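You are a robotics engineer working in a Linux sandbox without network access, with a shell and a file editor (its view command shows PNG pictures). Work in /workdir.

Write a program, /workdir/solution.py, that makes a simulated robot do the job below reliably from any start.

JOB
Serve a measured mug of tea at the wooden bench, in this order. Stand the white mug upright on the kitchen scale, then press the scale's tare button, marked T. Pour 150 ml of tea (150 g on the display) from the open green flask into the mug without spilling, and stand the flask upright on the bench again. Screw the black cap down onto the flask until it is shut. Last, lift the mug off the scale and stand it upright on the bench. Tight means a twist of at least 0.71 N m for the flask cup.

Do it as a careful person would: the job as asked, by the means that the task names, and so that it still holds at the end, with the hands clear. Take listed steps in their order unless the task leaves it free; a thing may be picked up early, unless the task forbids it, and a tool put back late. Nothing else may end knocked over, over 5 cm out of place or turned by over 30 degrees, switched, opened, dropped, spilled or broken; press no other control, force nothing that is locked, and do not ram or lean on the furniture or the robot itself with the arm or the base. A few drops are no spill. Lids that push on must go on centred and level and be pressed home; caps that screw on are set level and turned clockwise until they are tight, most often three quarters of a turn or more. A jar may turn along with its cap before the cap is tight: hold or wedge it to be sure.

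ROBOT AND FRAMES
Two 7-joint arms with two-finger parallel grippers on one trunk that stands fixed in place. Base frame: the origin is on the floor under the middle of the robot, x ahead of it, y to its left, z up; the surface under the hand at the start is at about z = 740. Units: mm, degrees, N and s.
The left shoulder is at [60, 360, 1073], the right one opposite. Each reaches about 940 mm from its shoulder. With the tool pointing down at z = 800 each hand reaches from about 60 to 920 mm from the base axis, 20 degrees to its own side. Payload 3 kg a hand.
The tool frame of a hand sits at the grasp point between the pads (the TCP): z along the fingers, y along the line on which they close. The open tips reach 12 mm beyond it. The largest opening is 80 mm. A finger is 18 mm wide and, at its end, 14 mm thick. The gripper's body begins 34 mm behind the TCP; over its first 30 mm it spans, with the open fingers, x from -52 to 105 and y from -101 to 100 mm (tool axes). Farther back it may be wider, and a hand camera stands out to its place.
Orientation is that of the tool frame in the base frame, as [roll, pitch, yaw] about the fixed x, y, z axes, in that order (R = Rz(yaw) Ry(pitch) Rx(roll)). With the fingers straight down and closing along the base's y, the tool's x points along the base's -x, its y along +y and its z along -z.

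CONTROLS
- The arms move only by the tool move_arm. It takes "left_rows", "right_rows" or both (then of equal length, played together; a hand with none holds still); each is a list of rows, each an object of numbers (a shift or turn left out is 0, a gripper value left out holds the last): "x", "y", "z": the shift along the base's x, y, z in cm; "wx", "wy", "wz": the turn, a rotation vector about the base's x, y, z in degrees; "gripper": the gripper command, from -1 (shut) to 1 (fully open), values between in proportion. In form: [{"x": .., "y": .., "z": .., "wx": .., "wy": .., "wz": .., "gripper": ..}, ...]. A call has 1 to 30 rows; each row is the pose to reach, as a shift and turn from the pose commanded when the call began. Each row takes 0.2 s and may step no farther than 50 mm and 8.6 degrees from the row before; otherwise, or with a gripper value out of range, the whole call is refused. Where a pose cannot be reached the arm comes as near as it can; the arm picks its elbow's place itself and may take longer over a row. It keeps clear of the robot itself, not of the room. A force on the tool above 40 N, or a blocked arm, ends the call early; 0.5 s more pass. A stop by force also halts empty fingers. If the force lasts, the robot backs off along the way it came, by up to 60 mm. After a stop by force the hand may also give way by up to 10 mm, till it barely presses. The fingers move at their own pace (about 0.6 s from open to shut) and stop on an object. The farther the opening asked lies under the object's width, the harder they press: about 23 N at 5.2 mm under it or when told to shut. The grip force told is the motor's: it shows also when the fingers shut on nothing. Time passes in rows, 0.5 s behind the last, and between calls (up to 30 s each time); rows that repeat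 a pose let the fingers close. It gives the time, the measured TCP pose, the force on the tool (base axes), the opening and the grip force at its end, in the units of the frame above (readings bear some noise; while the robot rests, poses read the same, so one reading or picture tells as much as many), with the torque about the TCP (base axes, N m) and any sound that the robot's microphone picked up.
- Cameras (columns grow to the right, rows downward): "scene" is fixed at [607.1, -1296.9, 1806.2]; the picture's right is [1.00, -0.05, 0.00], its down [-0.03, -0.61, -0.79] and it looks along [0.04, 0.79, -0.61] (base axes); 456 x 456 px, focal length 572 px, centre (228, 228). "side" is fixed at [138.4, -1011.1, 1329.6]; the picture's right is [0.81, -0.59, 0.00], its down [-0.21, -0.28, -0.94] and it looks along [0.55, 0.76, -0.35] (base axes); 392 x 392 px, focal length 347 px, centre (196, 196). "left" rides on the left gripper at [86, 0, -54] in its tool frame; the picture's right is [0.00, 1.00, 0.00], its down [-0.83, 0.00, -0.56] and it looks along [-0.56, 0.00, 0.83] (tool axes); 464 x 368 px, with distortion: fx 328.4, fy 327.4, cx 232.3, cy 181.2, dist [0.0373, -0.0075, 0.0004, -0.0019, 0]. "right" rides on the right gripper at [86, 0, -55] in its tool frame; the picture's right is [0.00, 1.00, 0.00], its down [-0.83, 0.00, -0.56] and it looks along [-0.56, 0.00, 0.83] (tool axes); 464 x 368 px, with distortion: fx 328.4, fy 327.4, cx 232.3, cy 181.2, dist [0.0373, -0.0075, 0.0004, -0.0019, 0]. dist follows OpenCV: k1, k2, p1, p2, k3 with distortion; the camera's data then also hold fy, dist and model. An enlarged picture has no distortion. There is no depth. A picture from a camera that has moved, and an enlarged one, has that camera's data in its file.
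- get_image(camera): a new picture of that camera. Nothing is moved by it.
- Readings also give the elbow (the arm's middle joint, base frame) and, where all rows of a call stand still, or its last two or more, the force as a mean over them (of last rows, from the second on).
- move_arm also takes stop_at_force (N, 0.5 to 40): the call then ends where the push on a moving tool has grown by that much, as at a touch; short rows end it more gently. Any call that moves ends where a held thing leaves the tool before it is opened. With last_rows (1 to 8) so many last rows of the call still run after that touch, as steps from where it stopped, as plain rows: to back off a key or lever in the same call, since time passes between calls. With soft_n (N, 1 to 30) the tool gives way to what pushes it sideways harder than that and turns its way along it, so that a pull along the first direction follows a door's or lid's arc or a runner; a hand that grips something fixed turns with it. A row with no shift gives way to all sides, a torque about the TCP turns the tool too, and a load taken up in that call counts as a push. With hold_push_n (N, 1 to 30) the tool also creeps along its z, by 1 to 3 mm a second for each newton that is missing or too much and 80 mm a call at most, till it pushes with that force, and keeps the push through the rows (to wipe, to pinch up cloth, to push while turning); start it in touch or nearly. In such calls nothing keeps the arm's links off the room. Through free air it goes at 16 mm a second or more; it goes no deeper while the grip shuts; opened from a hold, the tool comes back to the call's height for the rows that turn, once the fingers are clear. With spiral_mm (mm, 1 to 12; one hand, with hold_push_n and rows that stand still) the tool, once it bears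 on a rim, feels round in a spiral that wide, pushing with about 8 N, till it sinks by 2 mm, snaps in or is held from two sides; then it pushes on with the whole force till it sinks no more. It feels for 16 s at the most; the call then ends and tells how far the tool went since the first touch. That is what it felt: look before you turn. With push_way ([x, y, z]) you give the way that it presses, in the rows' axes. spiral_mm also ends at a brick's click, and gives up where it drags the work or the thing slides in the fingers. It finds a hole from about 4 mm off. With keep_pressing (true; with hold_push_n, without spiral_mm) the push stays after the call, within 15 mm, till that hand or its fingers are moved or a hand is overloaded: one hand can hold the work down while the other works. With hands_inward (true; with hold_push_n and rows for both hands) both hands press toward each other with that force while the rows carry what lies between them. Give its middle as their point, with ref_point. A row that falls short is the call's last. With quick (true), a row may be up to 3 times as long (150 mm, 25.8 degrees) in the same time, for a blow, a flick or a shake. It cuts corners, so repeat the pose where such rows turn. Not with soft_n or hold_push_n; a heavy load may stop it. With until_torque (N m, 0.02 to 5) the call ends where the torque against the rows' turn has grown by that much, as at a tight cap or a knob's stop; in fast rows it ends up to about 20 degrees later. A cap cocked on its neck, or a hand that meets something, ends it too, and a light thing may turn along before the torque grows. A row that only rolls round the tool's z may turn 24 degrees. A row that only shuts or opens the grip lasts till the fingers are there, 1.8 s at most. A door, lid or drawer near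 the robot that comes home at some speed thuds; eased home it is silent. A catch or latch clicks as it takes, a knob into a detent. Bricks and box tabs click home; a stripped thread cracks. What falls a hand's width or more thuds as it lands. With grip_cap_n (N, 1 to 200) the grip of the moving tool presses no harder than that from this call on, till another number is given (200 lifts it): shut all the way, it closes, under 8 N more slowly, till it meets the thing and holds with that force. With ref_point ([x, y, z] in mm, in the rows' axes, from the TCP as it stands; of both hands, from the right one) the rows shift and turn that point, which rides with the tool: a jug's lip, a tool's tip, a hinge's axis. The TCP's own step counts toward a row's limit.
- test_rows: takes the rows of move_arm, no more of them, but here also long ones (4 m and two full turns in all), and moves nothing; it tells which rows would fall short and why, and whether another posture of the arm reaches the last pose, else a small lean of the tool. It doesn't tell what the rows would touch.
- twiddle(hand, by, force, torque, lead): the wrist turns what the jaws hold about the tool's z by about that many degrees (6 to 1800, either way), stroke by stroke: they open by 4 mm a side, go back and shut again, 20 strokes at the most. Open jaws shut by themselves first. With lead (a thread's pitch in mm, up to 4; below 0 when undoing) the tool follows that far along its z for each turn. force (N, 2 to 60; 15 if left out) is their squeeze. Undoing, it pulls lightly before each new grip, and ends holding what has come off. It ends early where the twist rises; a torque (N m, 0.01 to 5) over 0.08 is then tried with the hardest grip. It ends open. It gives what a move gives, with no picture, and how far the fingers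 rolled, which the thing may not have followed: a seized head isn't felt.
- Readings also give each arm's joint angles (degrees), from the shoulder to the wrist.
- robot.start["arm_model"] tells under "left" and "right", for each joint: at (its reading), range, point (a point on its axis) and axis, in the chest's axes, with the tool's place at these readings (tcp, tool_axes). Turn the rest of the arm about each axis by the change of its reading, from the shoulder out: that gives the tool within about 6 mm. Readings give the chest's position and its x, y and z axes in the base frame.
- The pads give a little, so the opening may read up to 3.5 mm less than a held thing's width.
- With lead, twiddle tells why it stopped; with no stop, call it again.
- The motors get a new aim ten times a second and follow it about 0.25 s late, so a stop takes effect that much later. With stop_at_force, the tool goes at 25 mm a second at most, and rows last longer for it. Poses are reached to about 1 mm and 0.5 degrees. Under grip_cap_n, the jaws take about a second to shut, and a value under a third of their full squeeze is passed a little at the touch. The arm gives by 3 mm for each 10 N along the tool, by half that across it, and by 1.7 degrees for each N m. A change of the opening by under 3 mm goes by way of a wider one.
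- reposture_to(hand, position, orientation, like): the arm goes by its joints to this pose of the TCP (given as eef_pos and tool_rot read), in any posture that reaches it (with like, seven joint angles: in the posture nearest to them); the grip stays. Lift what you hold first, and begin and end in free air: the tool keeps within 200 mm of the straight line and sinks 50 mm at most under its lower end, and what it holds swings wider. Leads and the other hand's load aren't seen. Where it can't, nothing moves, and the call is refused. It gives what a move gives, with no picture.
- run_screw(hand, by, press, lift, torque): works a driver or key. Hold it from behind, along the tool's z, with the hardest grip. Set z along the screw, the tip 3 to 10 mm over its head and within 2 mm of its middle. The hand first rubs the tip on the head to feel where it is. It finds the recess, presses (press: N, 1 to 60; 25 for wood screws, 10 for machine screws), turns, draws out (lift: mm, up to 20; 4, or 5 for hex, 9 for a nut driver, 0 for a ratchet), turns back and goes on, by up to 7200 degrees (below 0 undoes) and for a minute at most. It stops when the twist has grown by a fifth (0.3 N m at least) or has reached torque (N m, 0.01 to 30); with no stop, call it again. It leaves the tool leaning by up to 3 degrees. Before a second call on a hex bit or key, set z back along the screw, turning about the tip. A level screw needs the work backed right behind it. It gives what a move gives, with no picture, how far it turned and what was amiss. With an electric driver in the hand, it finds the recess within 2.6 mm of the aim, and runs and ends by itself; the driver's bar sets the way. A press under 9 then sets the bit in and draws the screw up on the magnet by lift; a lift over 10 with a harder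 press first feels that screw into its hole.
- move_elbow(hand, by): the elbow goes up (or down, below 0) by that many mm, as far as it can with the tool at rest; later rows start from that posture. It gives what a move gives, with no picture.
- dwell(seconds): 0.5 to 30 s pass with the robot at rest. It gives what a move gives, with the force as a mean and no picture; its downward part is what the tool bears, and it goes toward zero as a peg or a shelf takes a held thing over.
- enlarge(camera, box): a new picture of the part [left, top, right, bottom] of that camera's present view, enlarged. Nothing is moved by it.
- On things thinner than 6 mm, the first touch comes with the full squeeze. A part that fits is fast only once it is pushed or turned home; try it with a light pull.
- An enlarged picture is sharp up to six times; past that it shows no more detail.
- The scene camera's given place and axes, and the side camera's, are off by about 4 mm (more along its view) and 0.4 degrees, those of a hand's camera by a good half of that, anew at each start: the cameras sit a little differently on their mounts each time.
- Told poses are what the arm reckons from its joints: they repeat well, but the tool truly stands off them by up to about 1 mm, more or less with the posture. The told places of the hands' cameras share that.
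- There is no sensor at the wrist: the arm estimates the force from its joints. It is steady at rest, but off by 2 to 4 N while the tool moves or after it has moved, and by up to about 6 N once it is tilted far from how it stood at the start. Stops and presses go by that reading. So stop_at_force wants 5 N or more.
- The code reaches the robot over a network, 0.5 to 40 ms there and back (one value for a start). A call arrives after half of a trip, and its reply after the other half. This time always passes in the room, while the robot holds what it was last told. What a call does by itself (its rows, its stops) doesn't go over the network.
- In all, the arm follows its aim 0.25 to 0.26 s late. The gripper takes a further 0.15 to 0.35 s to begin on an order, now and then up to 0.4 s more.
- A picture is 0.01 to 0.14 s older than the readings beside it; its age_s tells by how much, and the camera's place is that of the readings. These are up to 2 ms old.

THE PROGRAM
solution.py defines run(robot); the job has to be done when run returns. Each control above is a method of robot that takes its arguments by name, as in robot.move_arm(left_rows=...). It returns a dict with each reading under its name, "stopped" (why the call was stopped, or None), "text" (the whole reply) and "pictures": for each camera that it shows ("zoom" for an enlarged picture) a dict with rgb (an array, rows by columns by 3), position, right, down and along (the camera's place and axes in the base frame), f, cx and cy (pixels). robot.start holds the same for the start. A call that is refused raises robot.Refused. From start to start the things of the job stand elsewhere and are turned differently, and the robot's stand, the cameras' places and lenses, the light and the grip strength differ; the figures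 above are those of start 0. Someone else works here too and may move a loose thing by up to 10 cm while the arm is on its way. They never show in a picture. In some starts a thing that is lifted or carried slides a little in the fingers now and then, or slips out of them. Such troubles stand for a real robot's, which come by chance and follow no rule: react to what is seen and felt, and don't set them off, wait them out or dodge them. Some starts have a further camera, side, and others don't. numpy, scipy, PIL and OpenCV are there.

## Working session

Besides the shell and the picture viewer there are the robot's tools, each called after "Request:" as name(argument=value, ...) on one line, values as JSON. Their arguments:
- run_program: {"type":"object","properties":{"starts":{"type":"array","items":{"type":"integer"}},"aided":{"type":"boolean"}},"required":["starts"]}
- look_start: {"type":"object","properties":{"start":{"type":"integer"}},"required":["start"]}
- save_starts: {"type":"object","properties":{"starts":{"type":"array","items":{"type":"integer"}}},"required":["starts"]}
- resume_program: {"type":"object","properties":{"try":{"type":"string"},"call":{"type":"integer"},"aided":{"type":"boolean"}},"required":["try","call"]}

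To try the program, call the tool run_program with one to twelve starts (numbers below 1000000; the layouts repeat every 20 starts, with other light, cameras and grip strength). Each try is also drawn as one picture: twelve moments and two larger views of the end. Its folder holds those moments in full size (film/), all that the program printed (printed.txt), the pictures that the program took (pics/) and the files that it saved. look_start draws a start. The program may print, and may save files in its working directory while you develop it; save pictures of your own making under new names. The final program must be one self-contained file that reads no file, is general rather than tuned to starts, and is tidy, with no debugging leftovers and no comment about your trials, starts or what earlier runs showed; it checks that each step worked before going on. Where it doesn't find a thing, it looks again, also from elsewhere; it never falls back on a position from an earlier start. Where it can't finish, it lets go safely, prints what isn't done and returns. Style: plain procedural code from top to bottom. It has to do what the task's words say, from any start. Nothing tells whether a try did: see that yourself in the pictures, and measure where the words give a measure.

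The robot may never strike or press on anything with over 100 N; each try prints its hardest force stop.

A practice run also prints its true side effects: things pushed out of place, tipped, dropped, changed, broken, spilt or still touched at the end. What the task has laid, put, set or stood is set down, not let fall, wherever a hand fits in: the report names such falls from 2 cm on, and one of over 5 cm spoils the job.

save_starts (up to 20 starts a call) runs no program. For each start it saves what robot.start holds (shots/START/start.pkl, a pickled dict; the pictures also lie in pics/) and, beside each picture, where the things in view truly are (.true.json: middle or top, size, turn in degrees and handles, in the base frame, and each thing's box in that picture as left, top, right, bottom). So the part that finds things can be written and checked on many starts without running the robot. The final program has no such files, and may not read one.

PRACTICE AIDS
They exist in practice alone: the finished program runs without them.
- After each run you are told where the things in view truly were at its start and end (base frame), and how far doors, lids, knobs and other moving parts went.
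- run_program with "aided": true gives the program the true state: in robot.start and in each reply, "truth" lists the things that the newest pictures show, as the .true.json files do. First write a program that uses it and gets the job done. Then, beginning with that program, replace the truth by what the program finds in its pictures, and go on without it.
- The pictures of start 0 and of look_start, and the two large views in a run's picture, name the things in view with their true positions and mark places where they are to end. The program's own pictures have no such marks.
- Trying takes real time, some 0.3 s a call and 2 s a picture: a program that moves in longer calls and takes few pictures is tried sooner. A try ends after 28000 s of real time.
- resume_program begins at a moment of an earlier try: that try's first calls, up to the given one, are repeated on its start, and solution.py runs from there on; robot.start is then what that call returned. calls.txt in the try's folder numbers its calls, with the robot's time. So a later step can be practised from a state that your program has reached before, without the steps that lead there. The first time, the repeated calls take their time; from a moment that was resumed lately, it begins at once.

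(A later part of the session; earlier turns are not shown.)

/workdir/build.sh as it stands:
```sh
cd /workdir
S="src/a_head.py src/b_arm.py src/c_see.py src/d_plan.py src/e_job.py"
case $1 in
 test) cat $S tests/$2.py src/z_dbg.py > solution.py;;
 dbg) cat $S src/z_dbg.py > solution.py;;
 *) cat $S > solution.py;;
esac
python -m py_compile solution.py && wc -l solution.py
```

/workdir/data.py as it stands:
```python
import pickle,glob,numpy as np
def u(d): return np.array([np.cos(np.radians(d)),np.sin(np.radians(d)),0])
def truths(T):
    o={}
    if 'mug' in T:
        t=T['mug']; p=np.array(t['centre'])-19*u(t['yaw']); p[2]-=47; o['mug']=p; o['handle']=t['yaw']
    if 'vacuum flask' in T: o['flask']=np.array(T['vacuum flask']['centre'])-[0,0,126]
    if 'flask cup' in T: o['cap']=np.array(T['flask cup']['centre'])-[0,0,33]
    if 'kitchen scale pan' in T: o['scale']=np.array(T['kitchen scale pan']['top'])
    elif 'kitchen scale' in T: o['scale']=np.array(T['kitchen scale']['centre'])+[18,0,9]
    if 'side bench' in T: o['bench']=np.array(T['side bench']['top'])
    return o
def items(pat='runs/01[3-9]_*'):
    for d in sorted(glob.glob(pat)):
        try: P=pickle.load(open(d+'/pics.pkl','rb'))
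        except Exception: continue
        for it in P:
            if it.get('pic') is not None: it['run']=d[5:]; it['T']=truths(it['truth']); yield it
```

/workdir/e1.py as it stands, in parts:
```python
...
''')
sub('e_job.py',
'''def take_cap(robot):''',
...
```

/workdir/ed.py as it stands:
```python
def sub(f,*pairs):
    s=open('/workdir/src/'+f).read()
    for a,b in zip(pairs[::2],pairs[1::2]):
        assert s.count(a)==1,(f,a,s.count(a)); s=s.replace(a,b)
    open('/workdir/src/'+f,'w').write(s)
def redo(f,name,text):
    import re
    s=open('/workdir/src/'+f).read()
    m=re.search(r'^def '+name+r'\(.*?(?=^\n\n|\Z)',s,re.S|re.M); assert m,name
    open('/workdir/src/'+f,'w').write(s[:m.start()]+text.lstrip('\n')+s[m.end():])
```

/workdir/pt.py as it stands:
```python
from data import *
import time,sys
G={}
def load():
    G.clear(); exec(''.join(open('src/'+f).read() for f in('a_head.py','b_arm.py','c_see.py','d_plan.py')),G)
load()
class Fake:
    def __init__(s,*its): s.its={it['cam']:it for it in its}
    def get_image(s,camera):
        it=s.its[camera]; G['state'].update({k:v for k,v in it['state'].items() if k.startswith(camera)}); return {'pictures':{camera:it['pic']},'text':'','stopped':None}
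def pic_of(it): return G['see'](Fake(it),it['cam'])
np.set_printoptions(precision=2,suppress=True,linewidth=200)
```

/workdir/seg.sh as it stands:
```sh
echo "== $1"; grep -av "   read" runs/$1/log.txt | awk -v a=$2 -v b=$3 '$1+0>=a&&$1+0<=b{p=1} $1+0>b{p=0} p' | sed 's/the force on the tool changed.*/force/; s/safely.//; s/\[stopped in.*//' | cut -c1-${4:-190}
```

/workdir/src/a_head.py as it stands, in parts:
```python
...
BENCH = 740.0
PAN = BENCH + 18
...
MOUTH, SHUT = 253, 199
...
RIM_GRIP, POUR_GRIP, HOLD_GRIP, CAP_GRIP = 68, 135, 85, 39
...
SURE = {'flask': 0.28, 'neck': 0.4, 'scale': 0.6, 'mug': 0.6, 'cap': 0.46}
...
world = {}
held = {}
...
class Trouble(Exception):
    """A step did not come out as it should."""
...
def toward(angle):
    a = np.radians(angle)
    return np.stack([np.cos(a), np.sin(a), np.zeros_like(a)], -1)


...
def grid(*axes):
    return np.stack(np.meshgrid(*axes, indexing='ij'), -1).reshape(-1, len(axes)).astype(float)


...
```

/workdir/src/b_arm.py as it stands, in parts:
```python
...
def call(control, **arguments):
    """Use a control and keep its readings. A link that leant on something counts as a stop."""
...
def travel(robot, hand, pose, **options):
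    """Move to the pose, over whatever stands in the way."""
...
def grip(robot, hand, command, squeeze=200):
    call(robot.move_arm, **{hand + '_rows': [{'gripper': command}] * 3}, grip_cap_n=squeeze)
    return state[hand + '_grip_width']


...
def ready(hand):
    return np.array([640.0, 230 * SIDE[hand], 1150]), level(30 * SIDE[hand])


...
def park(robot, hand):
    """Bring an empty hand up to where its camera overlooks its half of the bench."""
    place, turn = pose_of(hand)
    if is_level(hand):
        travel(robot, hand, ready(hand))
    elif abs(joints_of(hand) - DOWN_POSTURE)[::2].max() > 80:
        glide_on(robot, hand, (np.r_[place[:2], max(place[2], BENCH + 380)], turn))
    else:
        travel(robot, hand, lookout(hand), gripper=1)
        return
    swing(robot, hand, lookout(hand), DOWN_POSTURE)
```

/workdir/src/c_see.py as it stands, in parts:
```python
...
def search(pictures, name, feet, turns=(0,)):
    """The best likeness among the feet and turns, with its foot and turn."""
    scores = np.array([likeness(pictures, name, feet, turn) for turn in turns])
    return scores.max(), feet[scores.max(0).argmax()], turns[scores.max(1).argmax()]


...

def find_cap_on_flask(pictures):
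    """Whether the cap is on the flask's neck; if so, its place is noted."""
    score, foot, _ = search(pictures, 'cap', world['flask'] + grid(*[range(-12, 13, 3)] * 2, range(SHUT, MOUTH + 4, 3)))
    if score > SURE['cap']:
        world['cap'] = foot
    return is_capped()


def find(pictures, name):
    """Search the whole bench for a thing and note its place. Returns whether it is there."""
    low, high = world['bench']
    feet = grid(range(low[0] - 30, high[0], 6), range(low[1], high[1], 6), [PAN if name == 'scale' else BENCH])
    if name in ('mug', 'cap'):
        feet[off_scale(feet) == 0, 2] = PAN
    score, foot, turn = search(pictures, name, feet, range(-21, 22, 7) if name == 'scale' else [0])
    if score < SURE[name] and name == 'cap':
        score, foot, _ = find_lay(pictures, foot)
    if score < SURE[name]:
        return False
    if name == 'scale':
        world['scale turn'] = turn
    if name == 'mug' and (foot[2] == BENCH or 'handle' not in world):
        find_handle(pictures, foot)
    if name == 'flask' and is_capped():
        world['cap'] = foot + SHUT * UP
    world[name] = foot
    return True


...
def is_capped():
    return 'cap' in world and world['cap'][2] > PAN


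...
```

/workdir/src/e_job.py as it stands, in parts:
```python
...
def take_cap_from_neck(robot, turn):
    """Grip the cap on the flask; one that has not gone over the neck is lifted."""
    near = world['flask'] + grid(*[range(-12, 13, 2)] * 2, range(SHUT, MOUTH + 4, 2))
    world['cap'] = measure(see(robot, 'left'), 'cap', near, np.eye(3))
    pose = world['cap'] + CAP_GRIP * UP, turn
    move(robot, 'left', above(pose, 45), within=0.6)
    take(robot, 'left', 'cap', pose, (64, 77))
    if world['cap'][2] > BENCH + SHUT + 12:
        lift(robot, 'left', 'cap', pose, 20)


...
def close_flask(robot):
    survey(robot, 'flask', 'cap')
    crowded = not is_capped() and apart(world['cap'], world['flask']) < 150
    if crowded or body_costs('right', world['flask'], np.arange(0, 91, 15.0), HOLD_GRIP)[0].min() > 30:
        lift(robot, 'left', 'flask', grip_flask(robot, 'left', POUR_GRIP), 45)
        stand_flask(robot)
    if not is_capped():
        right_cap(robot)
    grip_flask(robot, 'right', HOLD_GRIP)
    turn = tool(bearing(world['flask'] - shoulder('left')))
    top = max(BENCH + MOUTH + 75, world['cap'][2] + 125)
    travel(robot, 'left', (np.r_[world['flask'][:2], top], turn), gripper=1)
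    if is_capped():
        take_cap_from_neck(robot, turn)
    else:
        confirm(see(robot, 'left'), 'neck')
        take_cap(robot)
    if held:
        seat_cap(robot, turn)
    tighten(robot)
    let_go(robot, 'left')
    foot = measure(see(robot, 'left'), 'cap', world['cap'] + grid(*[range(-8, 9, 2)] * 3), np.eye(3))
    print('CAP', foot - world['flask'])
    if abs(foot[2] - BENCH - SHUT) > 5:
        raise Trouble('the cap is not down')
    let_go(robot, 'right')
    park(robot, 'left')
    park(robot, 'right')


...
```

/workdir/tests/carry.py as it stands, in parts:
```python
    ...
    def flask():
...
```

```bash
cd /workdir && cat > e2.py <<'EOF'
from ed import *
redo('c_see.py','find_cap_on_flask','''
def find_cap_on_flask(pictures):
    """Whether the cap is on the flask. One that has gone over the neck counts as there even if it is not seen."""
    score, foot, _ = search(pictures, 'cap', world['flask'] + grid(*[range(-12, 13, 3)] * 2, range(SHUT, MOUTH + 4, 3)))
    if score > SURE['cap'] or is_seated():
        world['cap'] = world['flask'] + SHUT * UP if is_seated() else foot
        return True
    return False
''')
sub('c_see.py',
"""    if name == 'flask' and is_capped():
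        world['cap'] = foot + SHUT * UP
""","",
"""    return 'cap' in world and world['cap'][2] > PAN
""","""    return 'cap' in world and world['cap'][2] > PAN + 50


def is_seated():
    return is_capped() and world['cap'][2] < BENCH + SHUT + 12
""")
sub('e_job.py',"    if world['cap'][2] > BENCH + SHUT + 12:\n","    if not is_seated():\n",
"world['cap'][2] + 125","world['cap'][2] + 136")
sub('b_arm.py',"travel(robot, hand, ready(hand))\n    elif","travel(robot, hand, ready(hand), gripper=1)\n    elif",
"max(place[2], BENCH + 380)], turn))","max(place[2], BENCH + 380)], turn), gripper=1)")
EOF
python e2.py && cat > t23.py <<'EOF'
from pt import *
UP=G['UP']; out={0:[],1:[]}
for pat in sorted(glob.glob('runs/01[359]*')):
    A=list(items(pat))
    for k,it in enumerate(A[:-1]):
        if it['cam']=='left' and it['state']['left_eef_pos'][2]>1200 and A[k+1]['cam']=='right' and A[k+1]['n']==it['n']+1:
            T={**A[k+1]['T'],**it['T']}
            if 'flask' not in T or 'cap' not in T or not it.get('shift') or len(it['shift'])<2: continue
            if not isinstance(it['shift'].get('left'),np.ndarray) or np.linalg.norm(it['shift']['left'])<50: continue
            G['mounts'].update(it['shift']); ps=[pic_of(it),pic_of(A[k+1])]
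            f=T['flask']+[3,-3,0]; f[2]=740
            s,foot,_=G['search'](ps,'cap',f+G['grid'](*[range(-12,13,3)]*2,range(199,257,3)))
            c=int(T['cap'][2]>850); out[c].append(s)
            if c or s>0.25: print(it['run'],it['n'],c,'%.2f'%s,f,foot-T['cap'])
print(np.sort(out[0]).round(2))
EOF
python t23.py
```

```text
015_start32 242 1 0.76 [522. 117. 740.] [0. 0. 0.]
015_start34 246 1 0.72 [529.  66. 740.] [0. 0. 0.]
015_start35 236 1 0.67 [666.  39. 740.] [0. 3. 0.]
015_start37 242 1 0.74 [582. 117. 740.] [0. 0. 0.]
015_start38 234 1 0.72 [683.  99. 740.] [0. 0. 0.]
015_start40 281 1 0.73 [541. 112. 740.] [0. 0. 0.]
015_start42 239 1 0.71 [521.  79. 740.] [0. 0. 0.]
019_start31 262 1 0.74 [540.  95. 740.] [0. 0. 0.]
019_start36 262 1 0.70 [509. 158. 740.] [0. 0. 0.]
019_start40 261 1 0.73 [545.  97. 740.] [0. 0. 0.]
019_start41 277 1 0.75 [601.  96. 740.] [0. 0. 0.]
019_start43 257 1 0.77 [602.  59. 740.] [0. 3. 0.]
019_start47 260 1 0.68 [543. 180. 740.] [0. 3. 3.]
[0.18 0.18 0.18]
```

```bash
cd /workdir && cat > t23.py <<'EOF'
from pt import *
UP=G['UP']; out={0:[],1:[]}
for pat in sorted(glob.glob('runs/01[59]*')):
    A=list(items(pat)); G['mounts'].clear(); T={}
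    for k,it in enumerate(A[:-1]):
        T.update(it['T'])
        if it['cam']=='left' and 'look_down' in it['where'] and A[k+1]['cam']=='right':
            T.update(A[k+1]['T'])
            if 'flask' not in T or 'cap' not in T: continue
            ps=[pic_of(it),pic_of(A[k+1])]
            f=T['flask']+[3,-3,0]; f[2]=740
            s,foot,_=G['search'](ps,'cap',f+G['grid'](*[range(-12,13,3)]*2,range(199,257,3)))
            c=int(T['cap'][2]>850); out[c].append(s)
            if not c and s>0.3: print(it['run'],it['n'],c,'%.2f'%s,f,foot-T['cap'])
print(np.sort(out[0]).round(2),np.sort(out[1]).round(2))
EOF
python t23.py
```

```text
[0.05 0.05 0.05 0.06 0.08 0.08 0.08 0.09 0.09 0.09 0.09 0.1  0.11 0.11 0.12 0.14 0.14 0.15 0.16 0.16 0.16 0.16 0.16 0.17 0.17 0.17 0.17 0.17 0.17 0.17 0.17 0.17 0.18 0.18 0.18 0.18 0.18 0.18 0.18
 0.19 0.19 0.19 0.19 0.2  0.21 0.21 0.23 0.25 0.27 0.28] [0.17 0.17 0.67 0.68 0.7  0.71 0.72 0.72 0.72 0.73 0.74 0.74 0.75 0.76 0.77]
```

```bash
cd /workdir && cat > tests/drop.py <<'EOF'

def mug_on_scale(robot): pass
def tare(robot): pass
def pour(robot): world['tea'] = 0
def mug_on_bench(robot): pass
_seat = seat_cap; _n = []
def seat_cap(robot, turn):
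    _n.append(1)
    if len(_n) > 1: return _seat(robot, turn)
    rng = np.random.default_rng(int(abs(robot.start['left_eef_pos'][0]) * 10))
    off = [0, 4, 12, 25, 45, 90][rng.integers(6)]; d = off * toward(np.array(rng.uniform(0, 180)))
    print('DROP offset', d)
    travel(robot, 'left', (world['flask'] + d + (SHUT + 4 + CAP_GRIP + 70) * UP, turn), step=22, within=1)
    held.clear(); grip(robot, 'left', 1); call(robot.dwell, seconds=2)
    raise Trouble('test drop')
EOF
sh build.sh test drop
```

```text
1351 solution.py
```

Request:
run_program(starts=[21,22,23,24,25,26,27,28], aided=true)

```text
start 21: the program ran to its end; ended at 109 s after 78 calls; force stops 0; side effects: none; picture: runs/021_start21/film.png
truly, at the start (base frame, mm): mug middle [697.0, -223.0, 787.0], turned 100.0 degrees; kitchen scale pan top [913.0, -50.0, 758.0], turned -90.0 degrees; kitchen scale tare button middle [809.0, -105.0, 759.0], slid to -0.0 (shut 0.0, open 2.0); vacuum flask middle [688.0, 105.0, 866.0], turned 50.0 degrees; side bench top [790.0, 0.0, 740.0], turned 90.0 degrees; flask cup middle [670.0, 300.0, 773.0], turned 90.0 degrees
truly, at the end (base frame, mm): mug middle [697.0, -223.0, 787.0], turned 100.0 degrees; kitchen scale pan top [913.0, -50.0, 758.0], turned -90.0 degrees; kitchen scale tare button middle [809.0, -105.0, 759.0], slid to -0.0 (shut 0.0, open 2.0); vacuum flask middle [688.0, 105.0, 866.0], turned 49.0 degrees; side bench top [790.0, 0.0, 740.0], turned 90.0 degrees; flask cup middle [688.0, 105.0, 968.0], turned 156.0 degrees
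truly, parts that move: kitchen scale tare button slides from 0 (shut) to 2 (open) mm: -0 at the start, -0 to -0 on the way, -0 at the end
DROP offset [0. 0. 0.]
While trying to screw the cap on: test drop.
While trying to screw the cap on: no room or reach to grip the flask.
While trying to screw the cap on: no room or reach to grip the flask.
While trying to screw the cap on: no room or reach to grip the flask.
While trying to screw the cap on: no room or reach to grip the flask.
While trying to screw the cap on: no room or reach to grip the flask.
Not done: screw the cap on; stand the mug on the bench.

start 22: the program ran to its end; ended at 222 s after 121 calls; force stops 0; side effects: none; picture: runs/021_start22/film.png
truly, at the start (base frame, mm): mug middle [634.0, -425.0, 787.0], turned -111.0 degrees; kitchen scale pan top [607.0, -100.0, 758.0], turned -90.0 degrees; kitchen scale tare button middle [503.0, -155.0, 759.0], slid to -0.0 (shut 0.0, open 2.0); vacuum flask middle [563.0, 118.0, 866.0], turned 141.0 degrees; side bench top [740.0, -50.0, 740.0], turned 90.0 degrees; flask cup middle [620.0, 250.0, 773.0], turned 90.0 degrees
truly, at the end (base frame, mm): mug middle [634.0, -425.0, 787.0], turned -111.0 degrees; kitchen scale pan top [607.0, -100.0, 758.0], turned -90.0 degrees; kitchen scale tare button middle [503.0, -155.0, 759.0], slid to -0.0 (shut 0.0, open 2.0); vacuum flask middle [542.0, 62.0, 866.0], turned 127.0 degrees; side bench top [740.0, -50.0, 740.0], turned 90.0 degrees; flask cup middle [542.0, 62.0, 972.0], turned 71.0 degrees
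truly, parts that move: kitchen scale tare button slides from 0 (shut) to 2 (open) mm: -0 at the start, -0 to -0 on the way, -0 at the end
DROP offset [-0.  0.  0.]
While trying to screw the cap on: the cap has slipped out of the fingers.
CAP [ 1.96956220e+00 -1.79847572e-01  1.99007194e+02]
Done: 0 g of tea served, flask shut.

start 23: the program ran to its end; ended at 109 s after 74 calls; force stops 0; side effects: none; picture: runs/021_start23/film.png
truly, at the start (base frame, mm): mug middle [793.0, -385.0, 787.0], turned -132.0 degrees; kitchen scale pan top [904.0, -100.0, 758.0], turned -90.0 degrees; kitchen scale tare button middle [800.0, -155.0, 759.0], slid to -0.0 (shut 0.0, open 2.0); vacuum flask middle [689.0, -26.0, 866.0], turned -163.0 degrees; side bench top [790.0, -50.0, 740.0], turned 90.0 degrees; flask cup middle [670.0, 250.0, 773.0], turned 90.0 degrees
truly, at the end (base frame, mm): mug middle [793.0, -385.0, 787.0], turned -132.0 degrees; kitchen scale pan top [904.0, -100.0, 758.0], turned -90.0 degrees; kitchen scale tare button middle [800.0, -155.0, 759.0], slid to -0.0 (shut 0.0, open 2.0); vacuum flask middle [689.0, -26.0, 866.0], turned -163.0 degrees; side bench top [790.0, -50.0, 740.0], turned 90.0 degrees; flask cup middle [689.0, -26.0, 976.0], turned 69.0 degrees
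truly, parts that move: kitchen scale tare button slides from 0 (shut) to 2 (open) mm: -0 at the start, -0 to -0 on the way, -0 at the end
DROP offset [-0.  0.  0.]
While trying to screw the cap on: test drop.
While trying to screw the cap on: no room or reach to grip the flask.
While trying to screw the cap on: no room or reach to grip the flask.
While trying to screw the cap on: no room or reach to grip the flask.
While trying to screw the cap on: no room or reach to grip the flask.
While trying to screw the cap on: no room or reach to grip the flask.
Not done: screw the cap on; stand the mug on the bench.

start 24: the program ran to its end; ended at 142 s after 97 calls; force stops 0; side effects: none; picture: runs/021_start24/film.png
truly, at the start (base frame, mm): mug middle [632.0, -248.0, 787.0], turned -167.0 degrees; kitchen scale pan top [848.0, -104.0, 758.0], turned -90.0 degrees; kitchen scale tare button middle [744.0, -159.0, 759.0], slid to -0.0 (shut 0.0, open 2.0); vacuum flask middle [910.0, 166.0, 866.0], turned -107.0 degrees; side bench top [790.0, 0.0, 740.0], turned 90.0 degrees; flask cup middle [670.0, 300.0, 773.0], turned 90.0 degrees
truly, at the end (base frame, mm): mug middle [632.0, -248.0, 787.0], turned -167.0 degrees; kitchen scale pan top [848.0, -104.0, 758.0], turned -90.0 degrees; kitchen scale tare button middle [744.0, -159.0, 759.0], slid to -0.0 (shut 0.0, open 2.0); vacuum flask middle [661.0, 61.0, 866.0], turned -122.0 degrees; side bench top [790.0, 0.0, 740.0], turned 90.0 degrees; flask cup middle [661.0, 61.0, 976.0], turned 65.0 degrees
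truly, parts that move: kitchen scale tare button slides from 0 (shut) to 2 (open) mm: -0 at the start, -0 to -0 on the way, -0 at the end
DROP offset [0. 0. 0.]
While trying to screw the cap on: test drop.
While trying to screw the cap on: no room or reach to grip the flask.
While trying to screw the cap on: no room or reach to grip the flask.
While trying to screw the cap on: no room or reach to grip the flask.
While trying to screw the cap on: no room or reach to grip the flask.
While trying to screw the cap on: no room or reach to grip the flask.
Not done: screw the cap on; stand the mug on the bench.

start 25: the program ran to its end; ended at 138 s after 96 calls; force stops 0; side effects: none; picture: runs/021_start25/film.png
truly, at the start (base frame, mm): mug middle [535.0, -341.0, 787.0], turned 52.0 degrees; kitchen scale pan top [798.0, -165.0, 758.0], turned -90.0 degrees; kitchen scale tare button middle [694.0, -220.0, 759.0], slid to -0.0 (shut 0.0, open 2.0); vacuum flask middle [507.0, 217.0, 866.0], turned 15.0 degrees; side bench top [740.0, -50.0, 740.0], turned 90.0 degrees
truly, at the end (base frame, mm): mug middle [535.0, -341.0, 787.0], turned 52.0 degrees; kitchen scale pan top [798.0, -165.0, 758.0], turned -90.0 degrees; kitchen scale tare button middle [694.0, -220.0, 759.0], slid to -0.0 (shut 0.0, open 2.0); vacuum flask middle [559.0, 21.0, 866.0], turned -16.0 degrees; side bench top [740.0, -50.0, 740.0], turned 90.0 degrees; flask cup middle [559.0, 21.0, 976.0], turned 63.0 degrees
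truly, parts that move: kitchen scale tare button slides from 0 (shut) to 2 (open) mm: -0 at the start, -0 to -0 on the way, -0 at the end
DROP offset [-3.80690498  1.22779251  0.        ]
While trying to screw the cap on: test drop.
While trying to screw the cap on: no room or reach to grip the flask.
While trying to screw the cap on: no room or reach to grip the flask.
While trying to screw the cap on: no room or reach to grip the flask.
While trying to screw the cap on: no room or reach to grip the flask.
While trying to screw the cap on: no room or reach to grip the flask.
Not done: screw the cap on; stand the mug on the bench.

start 26: the program ran to its end; ended at 188 s after 103 calls; force stops 0; side effects: none; picture: runs/021_start26/film.png
truly, at the start (base frame, mm): mug middle [514.0, -222.0, 787.0], turned -127.0 degrees; kitchen scale pan top [739.0, -150.0, 758.0], turned -90.0 degrees; kitchen scale tare button middle [635.0, -205.0, 759.0], slid to -0.0 (shut 0.0, open 2.0); vacuum flask middle [688.0, 50.0, 866.0], turned -159.0 degrees; side bench top [540.0, -100.0, 740.0], turned 90.0 degrees; kitchen scale middle [721.0, -150.0, 749.0], turned -90.0 degrees
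truly, at the end (base frame, mm): mug middle [514.0, -222.0, 787.0], turned -127.0 degrees; kitchen scale pan top [739.0, -150.0, 758.0], turned -90.0 degrees; kitchen scale tare button middle [635.0, -205.0, 759.0], slid to -0.0 (shut 0.0, open 2.0); vacuum flask middle [686.0, 48.0, 866.0], turned -154.0 degrees; side bench top [540.0, -100.0, 740.0], turned 90.0 degrees; flask cup middle [686.0, 48.0, 972.0], turned 101.0 degrees
truly, parts that move: kitchen scale tare button slides from 0 (shut) to 2 (open) mm: -0 at the start, -0 to -0 on the way, -0 at the end
DROP offset [8.26568078 8.69934028 0.        ]
While trying to screw the cap on: the cap has slipped out of the fingers.
CAP [ -2.46890336   0.86341297 198.89116822]
Done: 0 g of tea served, flask shut.

start 27: the program ran to its end; ended at 105 s after 73 calls; force stops 0; side effects: none; picture: runs/021_start27/film.png
truly, at the start (base frame, mm): mug middle [513.0, -250.0, 787.0], turned 135.0 degrees; kitchen scale pan top [667.0, 0.0, 758.0], turned -90.0 degrees; kitchen scale tare button middle [563.0, -55.0, 759.0], slid to -0.0 (shut 0.0, open 2.0); vacuum flask middle [574.0, 157.0, 866.0], turned -19.0 degrees; side bench top [740.0, 50.0, 740.0], turned 90.0 degrees; flask cup middle [620.0, 350.0, 773.0], turned 90.0 degrees
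truly, at the end (base frame, mm): mug middle [513.0, -250.0, 787.0], turned 135.0 degrees; kitchen scale pan top [667.0, 0.0, 758.0], turned -90.0 degrees; kitchen scale tare button middle [563.0, -55.0, 759.0], slid to -0.0 (shut 0.0, open 2.0); vacuum flask middle [574.0, 157.0, 866.0], turned -19.0 degrees; side bench top [740.0, 50.0, 740.0], turned 90.0 degrees
truly, parts that move: kitchen scale tare button slides from 0 (shut) to 2 (open) mm: -0 at the start, -0 to -0 on the way, -0 at the end
DROP offset [-48.44431702  75.84950988   0.        ]
While trying to screw the cap on: test drop.
While trying to screw the cap on: no room or reach to take the cap.
While trying to screw the cap on: no room or reach to take the cap.
While trying to screw the cap on: no room or reach to take the cap.
While trying to screw the cap on: no room or reach to take the cap.
While trying to screw the cap on: no room or reach to take the cap.
Not done: screw the cap on; stand the mug on the bench.

start 28: the program ran to its end; ended at 301 s after 179 calls; force stops 0; side effects: none; picture: runs/021_start28/film.png
truly, at the start (base frame, mm): mug middle [636.0, -486.0, 787.0], turned -74.0 degrees; kitchen scale pan top [798.0, -107.0, 758.0], turned -90.0 degrees; kitchen scale tare button middle [694.0, -162.0, 759.0], slid to -0.0 (shut 0.0, open 2.0); vacuum flask middle [794.0, 78.0, 866.0], turned -103.0 degrees; side bench top [740.0, 0.0, 740.0], turned 90.0 degrees; flask cup middle [620.0, 300.0, 773.0], turned 90.0 degrees
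truly, at the end (base frame, mm): mug middle [636.0, -486.0, 787.0], turned -74.0 degrees; kitchen scale pan top [798.0, -107.0, 758.0], turned -90.0 degrees; kitchen scale tare button middle [694.0, -162.0, 759.0], slid to -0.0 (shut 0.0, open 2.0); vacuum flask middle [793.0, 79.0, 866.0], turned -103.0 degrees; side bench top [740.0, 0.0, 740.0], turned 90.0 degrees
truly, parts that move: kitchen scale tare button slides from 0 (shut) to 2 (open) mm: -0 at the start, -0 to -0 on the way, -0 at the end
While trying to screw the cap on: the left hand fell short by 11 mm.
While trying to screw the cap on: the left hand fell short by 9 mm.
While trying to screw the cap on: the left hand fell short by 11 mm.
While trying to screw the cap on: the left hand fell short by 9 mm.
While trying to screw the cap on: the left hand fell short by 7 mm.
While trying to screw the cap on: the left hand fell short by 7 mm.
Not done: screw the cap on; stand the mug on the bench.
```

```bash
cd /workdir && sh seg.sh 021_start28 0 62; sh seg.sh 021_start27 48 75
```

```text
== 021_start28
1 2s first_look/look_down l p=564,200,1226 F=0,0,-1 w=80.1 q=11,6,5,86,4,103,16
2 3s first_look/look_down r p=565,-260,1226 F=2,-2,-1 w=80.1 q=5,3,5,90,2,103,10
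3 pic left first_look/look_down
4 pic right first_look/look_down
5 pic left first_look/survey/look_down
6 pic right first_look/survey/look_down
   FIND flask s=0.60 [796.  80. 740.] e=3
   FIND cap s=0.10 [784.  71. 939.] e=282
   FIND scale s=0.93 [ 796. -100.  758.] e=7
   FIND mug s=0.77 [ 634. -466.  740.] e=4
   HANDLE 280 true -74.0 s=0.49
   FIND cap s=0.62 [622. 302. 740.] e=3
7 pic left close_flask/survey/look_down
8 pic right close_flask/survey/look_down
   FIND flask s=0.60 [796.  80. 740.] e=3
   FIND cap s=0.10 [784.  71. 942.] e=282
   FIND cap s=0.63 [622. 302. 740.] e=3
9 14s close_flask/right_cap/travel l p=565,200,1211 F=-0,-2,0 w=80.1 q=11,5,5,89,4,101,16
10 17s close_flask/right_cap/travel/move l p=622,302,890 F=0,-1,-1 w=80.1 q=5,18,1,124,-0,38,0
11 pic left close_flask/right_cap
12 20s close_flask/right_cap/park/travel l p=565,200,1210 F=-1,-1,-0 w=80.1 q=11,5,6,90,4,100,16
13 21s close_flask/right_cap/park/travel/move l p=566,200,1226 F=1,1,-1 w=80.1 q=11,6,6,86,4,104,17
14 25s close_flask/grip_flask/swing r p=640,-230,1150 F=-1,1,-2 w=80.1 q=53,-4,-26,133,-114,66,-45
15 28s close_flask/grip_flask/travel r p=692,97,864 F=1,1,0 w=80.1 q=59,57,-16,85,-108,62,-30
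16 29s close_flask/grip_flask/travel/move r p=692,98,826 F=1,2,-2 w=80.1 q=58,62,-16,82,-108,62,-28
17 pic right close_flask/grip_flask
   MEASURE flask s=0.68 [794.1  78.8 740. ] e=[0.1 0.8 0. ]
18 30s close_flask/grip_flask/move r p=735,88,824 F=3,0,-1 w=80.1 q=54,66,-16,74,-109,58,-31
19 31s close_flask/grip_flask/move r p=734,88,826 F=1,-0,-1 w=80.1 q=54,66,-16,74,-109,59,-31
20 pic right close_flask/grip_flask
   MEASURE flask s=0.61 [793.2  79.1 740. ] e=[-0.8  1.1  0. ]
21 32s close_flask/grip_flask/move r p=744,87,825 F=-1,0,-1 w=80.1 q=53,67,-16,72,-109,58,-31
22 34s close_flask/grip_flask/take r p=788,79,824 F=0,-1,-1 w=80.1 q=48,73,-16,60,-108,54,-36
23 36s close_flask/grip_flask/take/grip r p=788,79,825 F=-0,-1,-0 w=74.5 q=48,73,-16,60,-108,54,-36
24 38s close_flask/travel/move l p=783,84,1073 F=2,0,-2 w=80.1 q=19,60,6,24,-5,96,1 [left hand out of reach, approached as far as the arm can: row 9 (row 9: the arm is stretched; short by 13
25 39s close_flask/travel/move l p=784,83,1072 F=1,1,-2 w=80.1 q=19,59,6,26,-5,96,1 [left hand out of reach, approached as far as the arm can: row 1 (row 1: the arm is stretched; short by 11
26 40s close_flask/travel/move l p=784,84,1071 F=1,1,-0 w=80.1 q=20,61,6,24,-5,96,1 [left hand out of reach, approached as far as the arm can: row 1 (row 1: the arm is stretched; short by 10
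PRINT While trying to screw the cap on: the left hand fell short by 11 mm.
27 42s clear_hands/let_go/grip r p=788,80,825 F=-0,0,0 w=80.1 q=48,73,-16,60,-108,54,-36
28 43s clear_hands/let_go r p=710,92,825 F=1,1,-1 w=80.1 q=57,64,-17,79,-108,60,-30
29 44s clear_hands/park/travel l p=783,84,1074 F=2,1,0 w=80.1 q=20,60,6,24,-5,97,1 [left hand out of reach, approached as far as the arm can: row 1 (row 1: the arm is stretched; short by 17.
30 48s clear_hands/park/travel/move l p=566,200,1226 F=-1,-1,0 w=80.1 q=17,6,-2,86,4,103,16
31 48s clear_hands/park/travel r p=709,93,865 F=0,-1,0 w=80.1 q=58,58,-17,83,-108,59,-31
32 52s clear_hands/park/travel/move r p=640,-230,1150 F=0,4,-0 w=80.1 q=57,-4,-31,133,-114,66,-46
33 55s clear_hands/park/swing r p=565,-260,1226 F=2,-1,-2 w=80.1 q=11,3,-2,90,3,103,10
34 pic left survey/look_down
35 pic right survey/look_down
   FIND flask s=0.60 [796.  80. 740.] e=3
   FIND cap s=0.10 [787.  71. 939.] e=283
   FIND scale s=0.93 [ 796. -100.  758.] e=7
   FIND mug s=0.78 [ 634. -466.  740.] e=4
   HANDLE 280 true -74.0 s=0.47
   FIND cap s=0.63 [622. 302. 740.] e=3
36 pic left close_flask/survey/look_down
37 pic right close_flask/survey/look_down
   FIND flask s=0.59 [796.  80. 740.] e=3
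   FIND cap s=0.10 [787.  71. 939.] e=283
   FIND cap s=0.62 [622. 302. 740.] e=3
38 62s close_flask/right_cap/travel l p=566,200,1210 F=0,0,-2 w=80.1 q=17,5,-1,89,4,101,16
39 65s close_flask/right_cap/travel/move l p=621,302,890 F=-0,-1,-2 w=80.1 q=10,18,-5,124,2,38,-1
40 pic left close_flask/right_cap
41 68s close_flask/right_cap/park/travel l p=566,200,1210 F=2,1,-1 w=80.1 q=16,5,0,90,4,101,16
42 69s close_flask/right_cap/park/travel/move l p=565,199,1227 F=0,-2,-1 w=80.1 q=16,6,0,86,4,104,16
43 73s close_flask/grip_flask/swing r p=640,-230,1150 F=-1,-1,1 w=80.1 q=58,-4,-32,133,-114,66,-46
44 76s close_flask/grip_flask/travel r p=692,97,865 F=-0,1,1 w=80.1 q=59,57,-17,86,-108,61,-30
45 77s close_flask/grip_flask/travel/move r p=693,97,825 F=-1,1,-1 w=80.1 q=59,62,-16,82,-108,62,-29
46 pic right close_flask/grip_flask
   MEASURE flask s=0.71 [794.2  78.6 740. ] e=[0.2 0.6 0. ]
47 78s close_flask/grip_flask/move r p=734,88,824 F=0,1,-2 w=80.1 q=55,66,-17,74,-108,58,-31
48 79s close_flask/grip_flask/move r p=736,88,825 F=-1,1,-1 w=80.1 q=55,66,-17,74,-108,58,-31
49 pic right close_flask/grip_flask
   MEASURE flask s=0.62 [793.4  78.7 740. ] e=[-0.6  0.7  0. ]
50 80s close_flask/grip_flask/move r p=744,87,825 F=-2,1,-0 w=80.1 q=54,67,-17,72,-108,57,-31
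51 82s close_flask/grip_flask/take r p=789,80,825 F=-2,0,0 w=80.1 q=49,73,-17,60,-108,53,-36
52 84s close_flask/grip_flask/take/grip r p=788,80,826 F=-2,-0,1 w=74.5 q=49,73,-17,60,-108,53,-36
53 85s close_flask/travel l p=565,200,1188 F=0,0,-1 w=80.1 q=16,5,0,93,4,98,16
54 88s close_flask/travel/move l p=784,84,1072 F=1,0,-0 w=80.1 q=20,60,3,25,-2,96,1 [left hand out of reach, approached as far as the arm can: row 9 (row 9: the arm is stretched; short by 11
55 89s close_flask/travel/move l p=785,83,1072 F=-0,1,-0 w=80.1 q=20,60,3,24,-2,96,1 [left hand out of reach, approached as far as the arm can: row 1 (row 1: the arm is stretched; short by 1
56 89s close_flask/travel/move l p=786,82,1070 F=0,0,-0 w=80.1 q=20,60,3,25,-2,96,1 [left hand out of reach, approached as far as the arm can: row 1 (row 1: the arm is stretched; short by 9.
PRINT While trying to screw the cap on: the left hand fell short by 9 mm.
57 91s clear_hands/let_go/grip r p=788,80,826 F=-1,2,1 w=80.1 q=49,73,-17,60,-108,53,-36
58 92s clear_hands/let_go r p=709,93,826 F=-0,1,-1 w=80.1 q=58,63,-17,79,-108,60,-30
59 95s clear_hands/park/travel/move l p=564,200,1226 F=1,-0,0 w=80.1 q=17,6,-2,86,4,103,16
60 99s clear_hands/park/travel/move r p=639,-230,1150 F=-0,1,0 w=80.1 q=58,-4,-32,134,-114,66,-46
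61 102s clear_hands/park/swing r p=565,-260,1227 F=3,-1,-2 w=80.1 q=14,3,-4,89,3,103,10
62 pic left survey/look_down
   FIND flask s=0.59 [796.  80. 740.] e=3
   FIND cap s=0.11 [787.  71. 942.] e=283
   FIND scale s=0.93 [ 796. -100.  758.] e=7
   FIND mug s=0.80 [ 628. -466.  740.] e=3
   HANDLE 295 true -74.0 s=0.48
   FIND cap s=0.63 [622. 302. 740.] e=3
   FIND flask s=0.59 [796.  80. 740.] e=3
   FIND cap s=0.10 [787.  71. 939.] e=283
   FIND cap s=0.63 [622. 302. 740.] e=3
   MEASURE flask s=0.64 [793.6  79.1 740. ] e=[-0.4  1.1  0. ]
   MEASURE flask s=0.61 [793.3  78.8 740. ] e=[-0.7  0.8  0. ]
PRINT While trying to screw the cap on: the left hand fell short by 11 mm.
   FIND flask s=0.58 [796.  80. 740.] e=3
   FIND cap s=0.09 [787.  71. 942.] e=283
   FIND scale s=0.93 [ 796. -100.  758.] e=7
   FIND mug s=0.76 [ 628. -466.  740.] e=3
   HANDLE 295 true -74.0 s=0.48
   FIND cap s=0.63 [622. 302. 740.] e=3
   FIND flask s=0.58 [796.  80. 740.] e=3
   FIND cap s=0.10 [787.  71. 942.] e=283
   FIND cap s=0.63 [622. 302. 740.] e=3
   MEASURE flask s=0.66 [793.8  78.9 740. ] e=[-0.2  0.9  0. ]
   MEASURE flask s=0.59 [793.1  79.2 740. ] e=[-0.9  1.2  0. ]
PRINT While trying to screw the cap on: the left hand fell short by 9 mm.
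   FIND flask s=0.59 [796.  80. 740.] e=4
   FIND cap s=0.11 [787.  71. 939.] e=283
   FIND scale s=0.93 [ 796. -100.  758.] e=7
   FIND mug s=0.77 [ 628. -466.  740.] e=3
   HANDLE 295 true -74.0 s=0.46
   FIND cap s=0.63 [622. 302. 740.] e=3
   FIND flask s=0.59 [796.  80. 740.] e=4
   FIND cap s=0.11 [796.  68. 939.] e=291
   FIND cap s=0.62 [622. 302. 740.] e=3
   MEASURE flask s=0.61 [793.   79.1 740. ] e=[0.  1.1 0. ]
   MEASURE flask s=0.59 [792.7  79.4 740. ] e=[-0.3  1.4  0. ]
PRINT While trying to screw the cap on: the left hand fell short by 7 mm.
   FIND flask s=0.58 [796.  80. 740.] e=3
   FIND cap s=0.10 [787.  71. 939.] e=283
   FIND scale s=0.93 [ 796. -100.  758.] e=7
   FIND mug s=0.77 [ 634. -466.  740.] e=4
   HANDLE 290 true -74.0 s=0.53
   FIND cap s=0.63 [622. 302. 740.] e=3
   FIND flask s=0.58 [796.  80. 740.] e=3
   FIND cap s=0.11 [784.  71. 942.] e=282
   FIND cap s=0.63 [622. 302. 740.] e=3
   MEASURE flask s=0.60 [793.3  79.7 740. ] e=[0.3 0.7 0. ]
   MEASURE flask s=0.62 [792.6  79.8 740. ] e=[-0.4  0.8  0. ]
PRINT While trying to screw the cap on: the left hand fell short by 7 mm.
PRINT Not done: screw the cap on; stand the mug on the bench.
== 021_start27
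48 73s clear_hands/park/travel/move l p=566,200,1226 F=1,1,0 w=79.6 q=6,6,10,86,4,103,17
49 74s clear_hands/park/travel/move r p=565,-260,1226 F=0,-1,0 w=80.0 q=14,3,-4,90,3,103,10
50 pic left survey/look_down
51 pic right survey/look_down
   FIND flask s=0.46 [574. 160. 740.] e=3
   FIND cap s=0.19 [571. 148. 945.] e=347
   FIND scale s=0.92 [664.   4. 758.] e=5
   FIND mug s=0.80 [ 526. -260.  740.] e=3
   HANDLE 140 true 135.0 s=0.79
   FIND cap s=0.51 [904. 238. 740.] e=9
52 pic left close_flask/survey/look_down
53 pic right close_flask/survey/look_down
   FIND flask s=0.46 [574. 160. 740.] e=3
   FIND cap s=0.19 [577. 148. 954.] e=341
   FIND cap s=0.51 [904. 238. 740.] e=9
PRINT While trying to screw the cap on: no room or reach to take the cap.
54 81s clear_hands/park/travel/move l p=565,200,1226 F=1,0,0 w=79.6 q=6,6,10,86,4,103,17
55 82s clear_hands/park/travel/move r p=565,-259,1226 F=1,1,-1 w=80.0 q=13,3,-4,90,3,103,10
56 pic left survey/look_down
57 pic right survey/look_down
   FIND flask s=0.48 [574. 160. 740.] e=3
   FIND cap s=0.19 [568. 148. 945.] e=350
   FIND scale s=0.91 [664.   4. 758.] e=5
   FIND mug s=0.80 [ 526. -260.  740.] e=3
   HANDLE 140 true 135.0 s=0.80
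   FIND cap s=0.51 [904. 238. 740.] e=9
58 pic left close_flask/survey/look_down
59 pic right close_flask/survey/look_down
   FIND flask s=0.49 [574. 160. 740.] e=3
   FIND cap s=0.19 [577. 148. 951.] e=341
   FIND cap s=0.50 [904. 238. 740.] e=9
PRINT While trying to screw the cap on: no room or reach to take the cap.
60 89s clear_hands/park/travel/move l p=566,199,1226 F=1,-0,1 w=79.6 q=6,6,10,86,4,104,17
61 90s clear_hands/park/travel/move r p=565,-260,1226 F=-1,1,0 w=80.0 q=14,3,-4,89,3,104,10
62 pic left survey/look_down
63 pic right survey/look_down
   FIND flask s=0.45 [574. 160. 740.] e=3
   FIND cap s=0.19 [586. 160. 939.] e=330
   FIND scale s=0.92 [664.   4. 758.] e=5
   FIND mug s=0.81 [ 526. -260.  740.] e=3
   HANDLE 140 true 135.0 s=0.79
   FIND cap s=0.51 [904. 238. 740.] e=9
64 pic left close_flask/survey/look_down
65 pic right close_flask/survey/look_down
   FIND flask s=0.48 [574. 160. 740.] e=3
   FIND cap s=0.19 [571. 148. 948.] e=347
   FIND cap s=0.50 [904. 238. 740.] e=9
PRINT While trying to screw the cap on: no room or reach to take the cap.
66 97s clear_hands/park/travel/move l p=566,200,1227 F=0,0,-0 w=79.6 q=6,6,10,86,4,103,17
67 98s clear_hands/park/travel/move r p=565,-260,1227 F=-1,0,1 w=80.0 q=14,3,-4,90,3,103,10
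68 pic left survey/look_down
69 pic right survey/look_down
   FIND flask s=0.46 [574. 160. 740.] e=3
   FIND cap s=0.19 [574. 148. 948.] e=344
   FIND scale s=0.92 [664.   4. 758.] e=5
   FIND mug s=0.80 [ 526. -260.  740.] e=3
   HANDLE 140 true 135.0 s=0.79
   FIND cap s=0.51 [904. 238. 740.] e=9
70 pic left close_flask/survey/look_down
71 pic right close_flask/survey/look_down
   FIND flask s=0.47 [574. 160. 740.] e=3
   FIND cap s=0.19 [574. 148. 948.] e=344
   FIND cap s=0.50 [904. 238. 740.] e=9
PRINT While trying to screw the cap on: no room or reach to take the cap.
72 104s clear_hands/park/travel/move l p=564,200,1226 F=1,1,1 w=79.6 q=6,6,10,86,4,104,17
73 105s clear_hands/park/travel/move r p=566,-260,1226 F=-1,-1,1 w=80.0 q=14,3,-4,90,3,103,10
PRINT Not done: screw the cap on; stand the mug on the bench.
```

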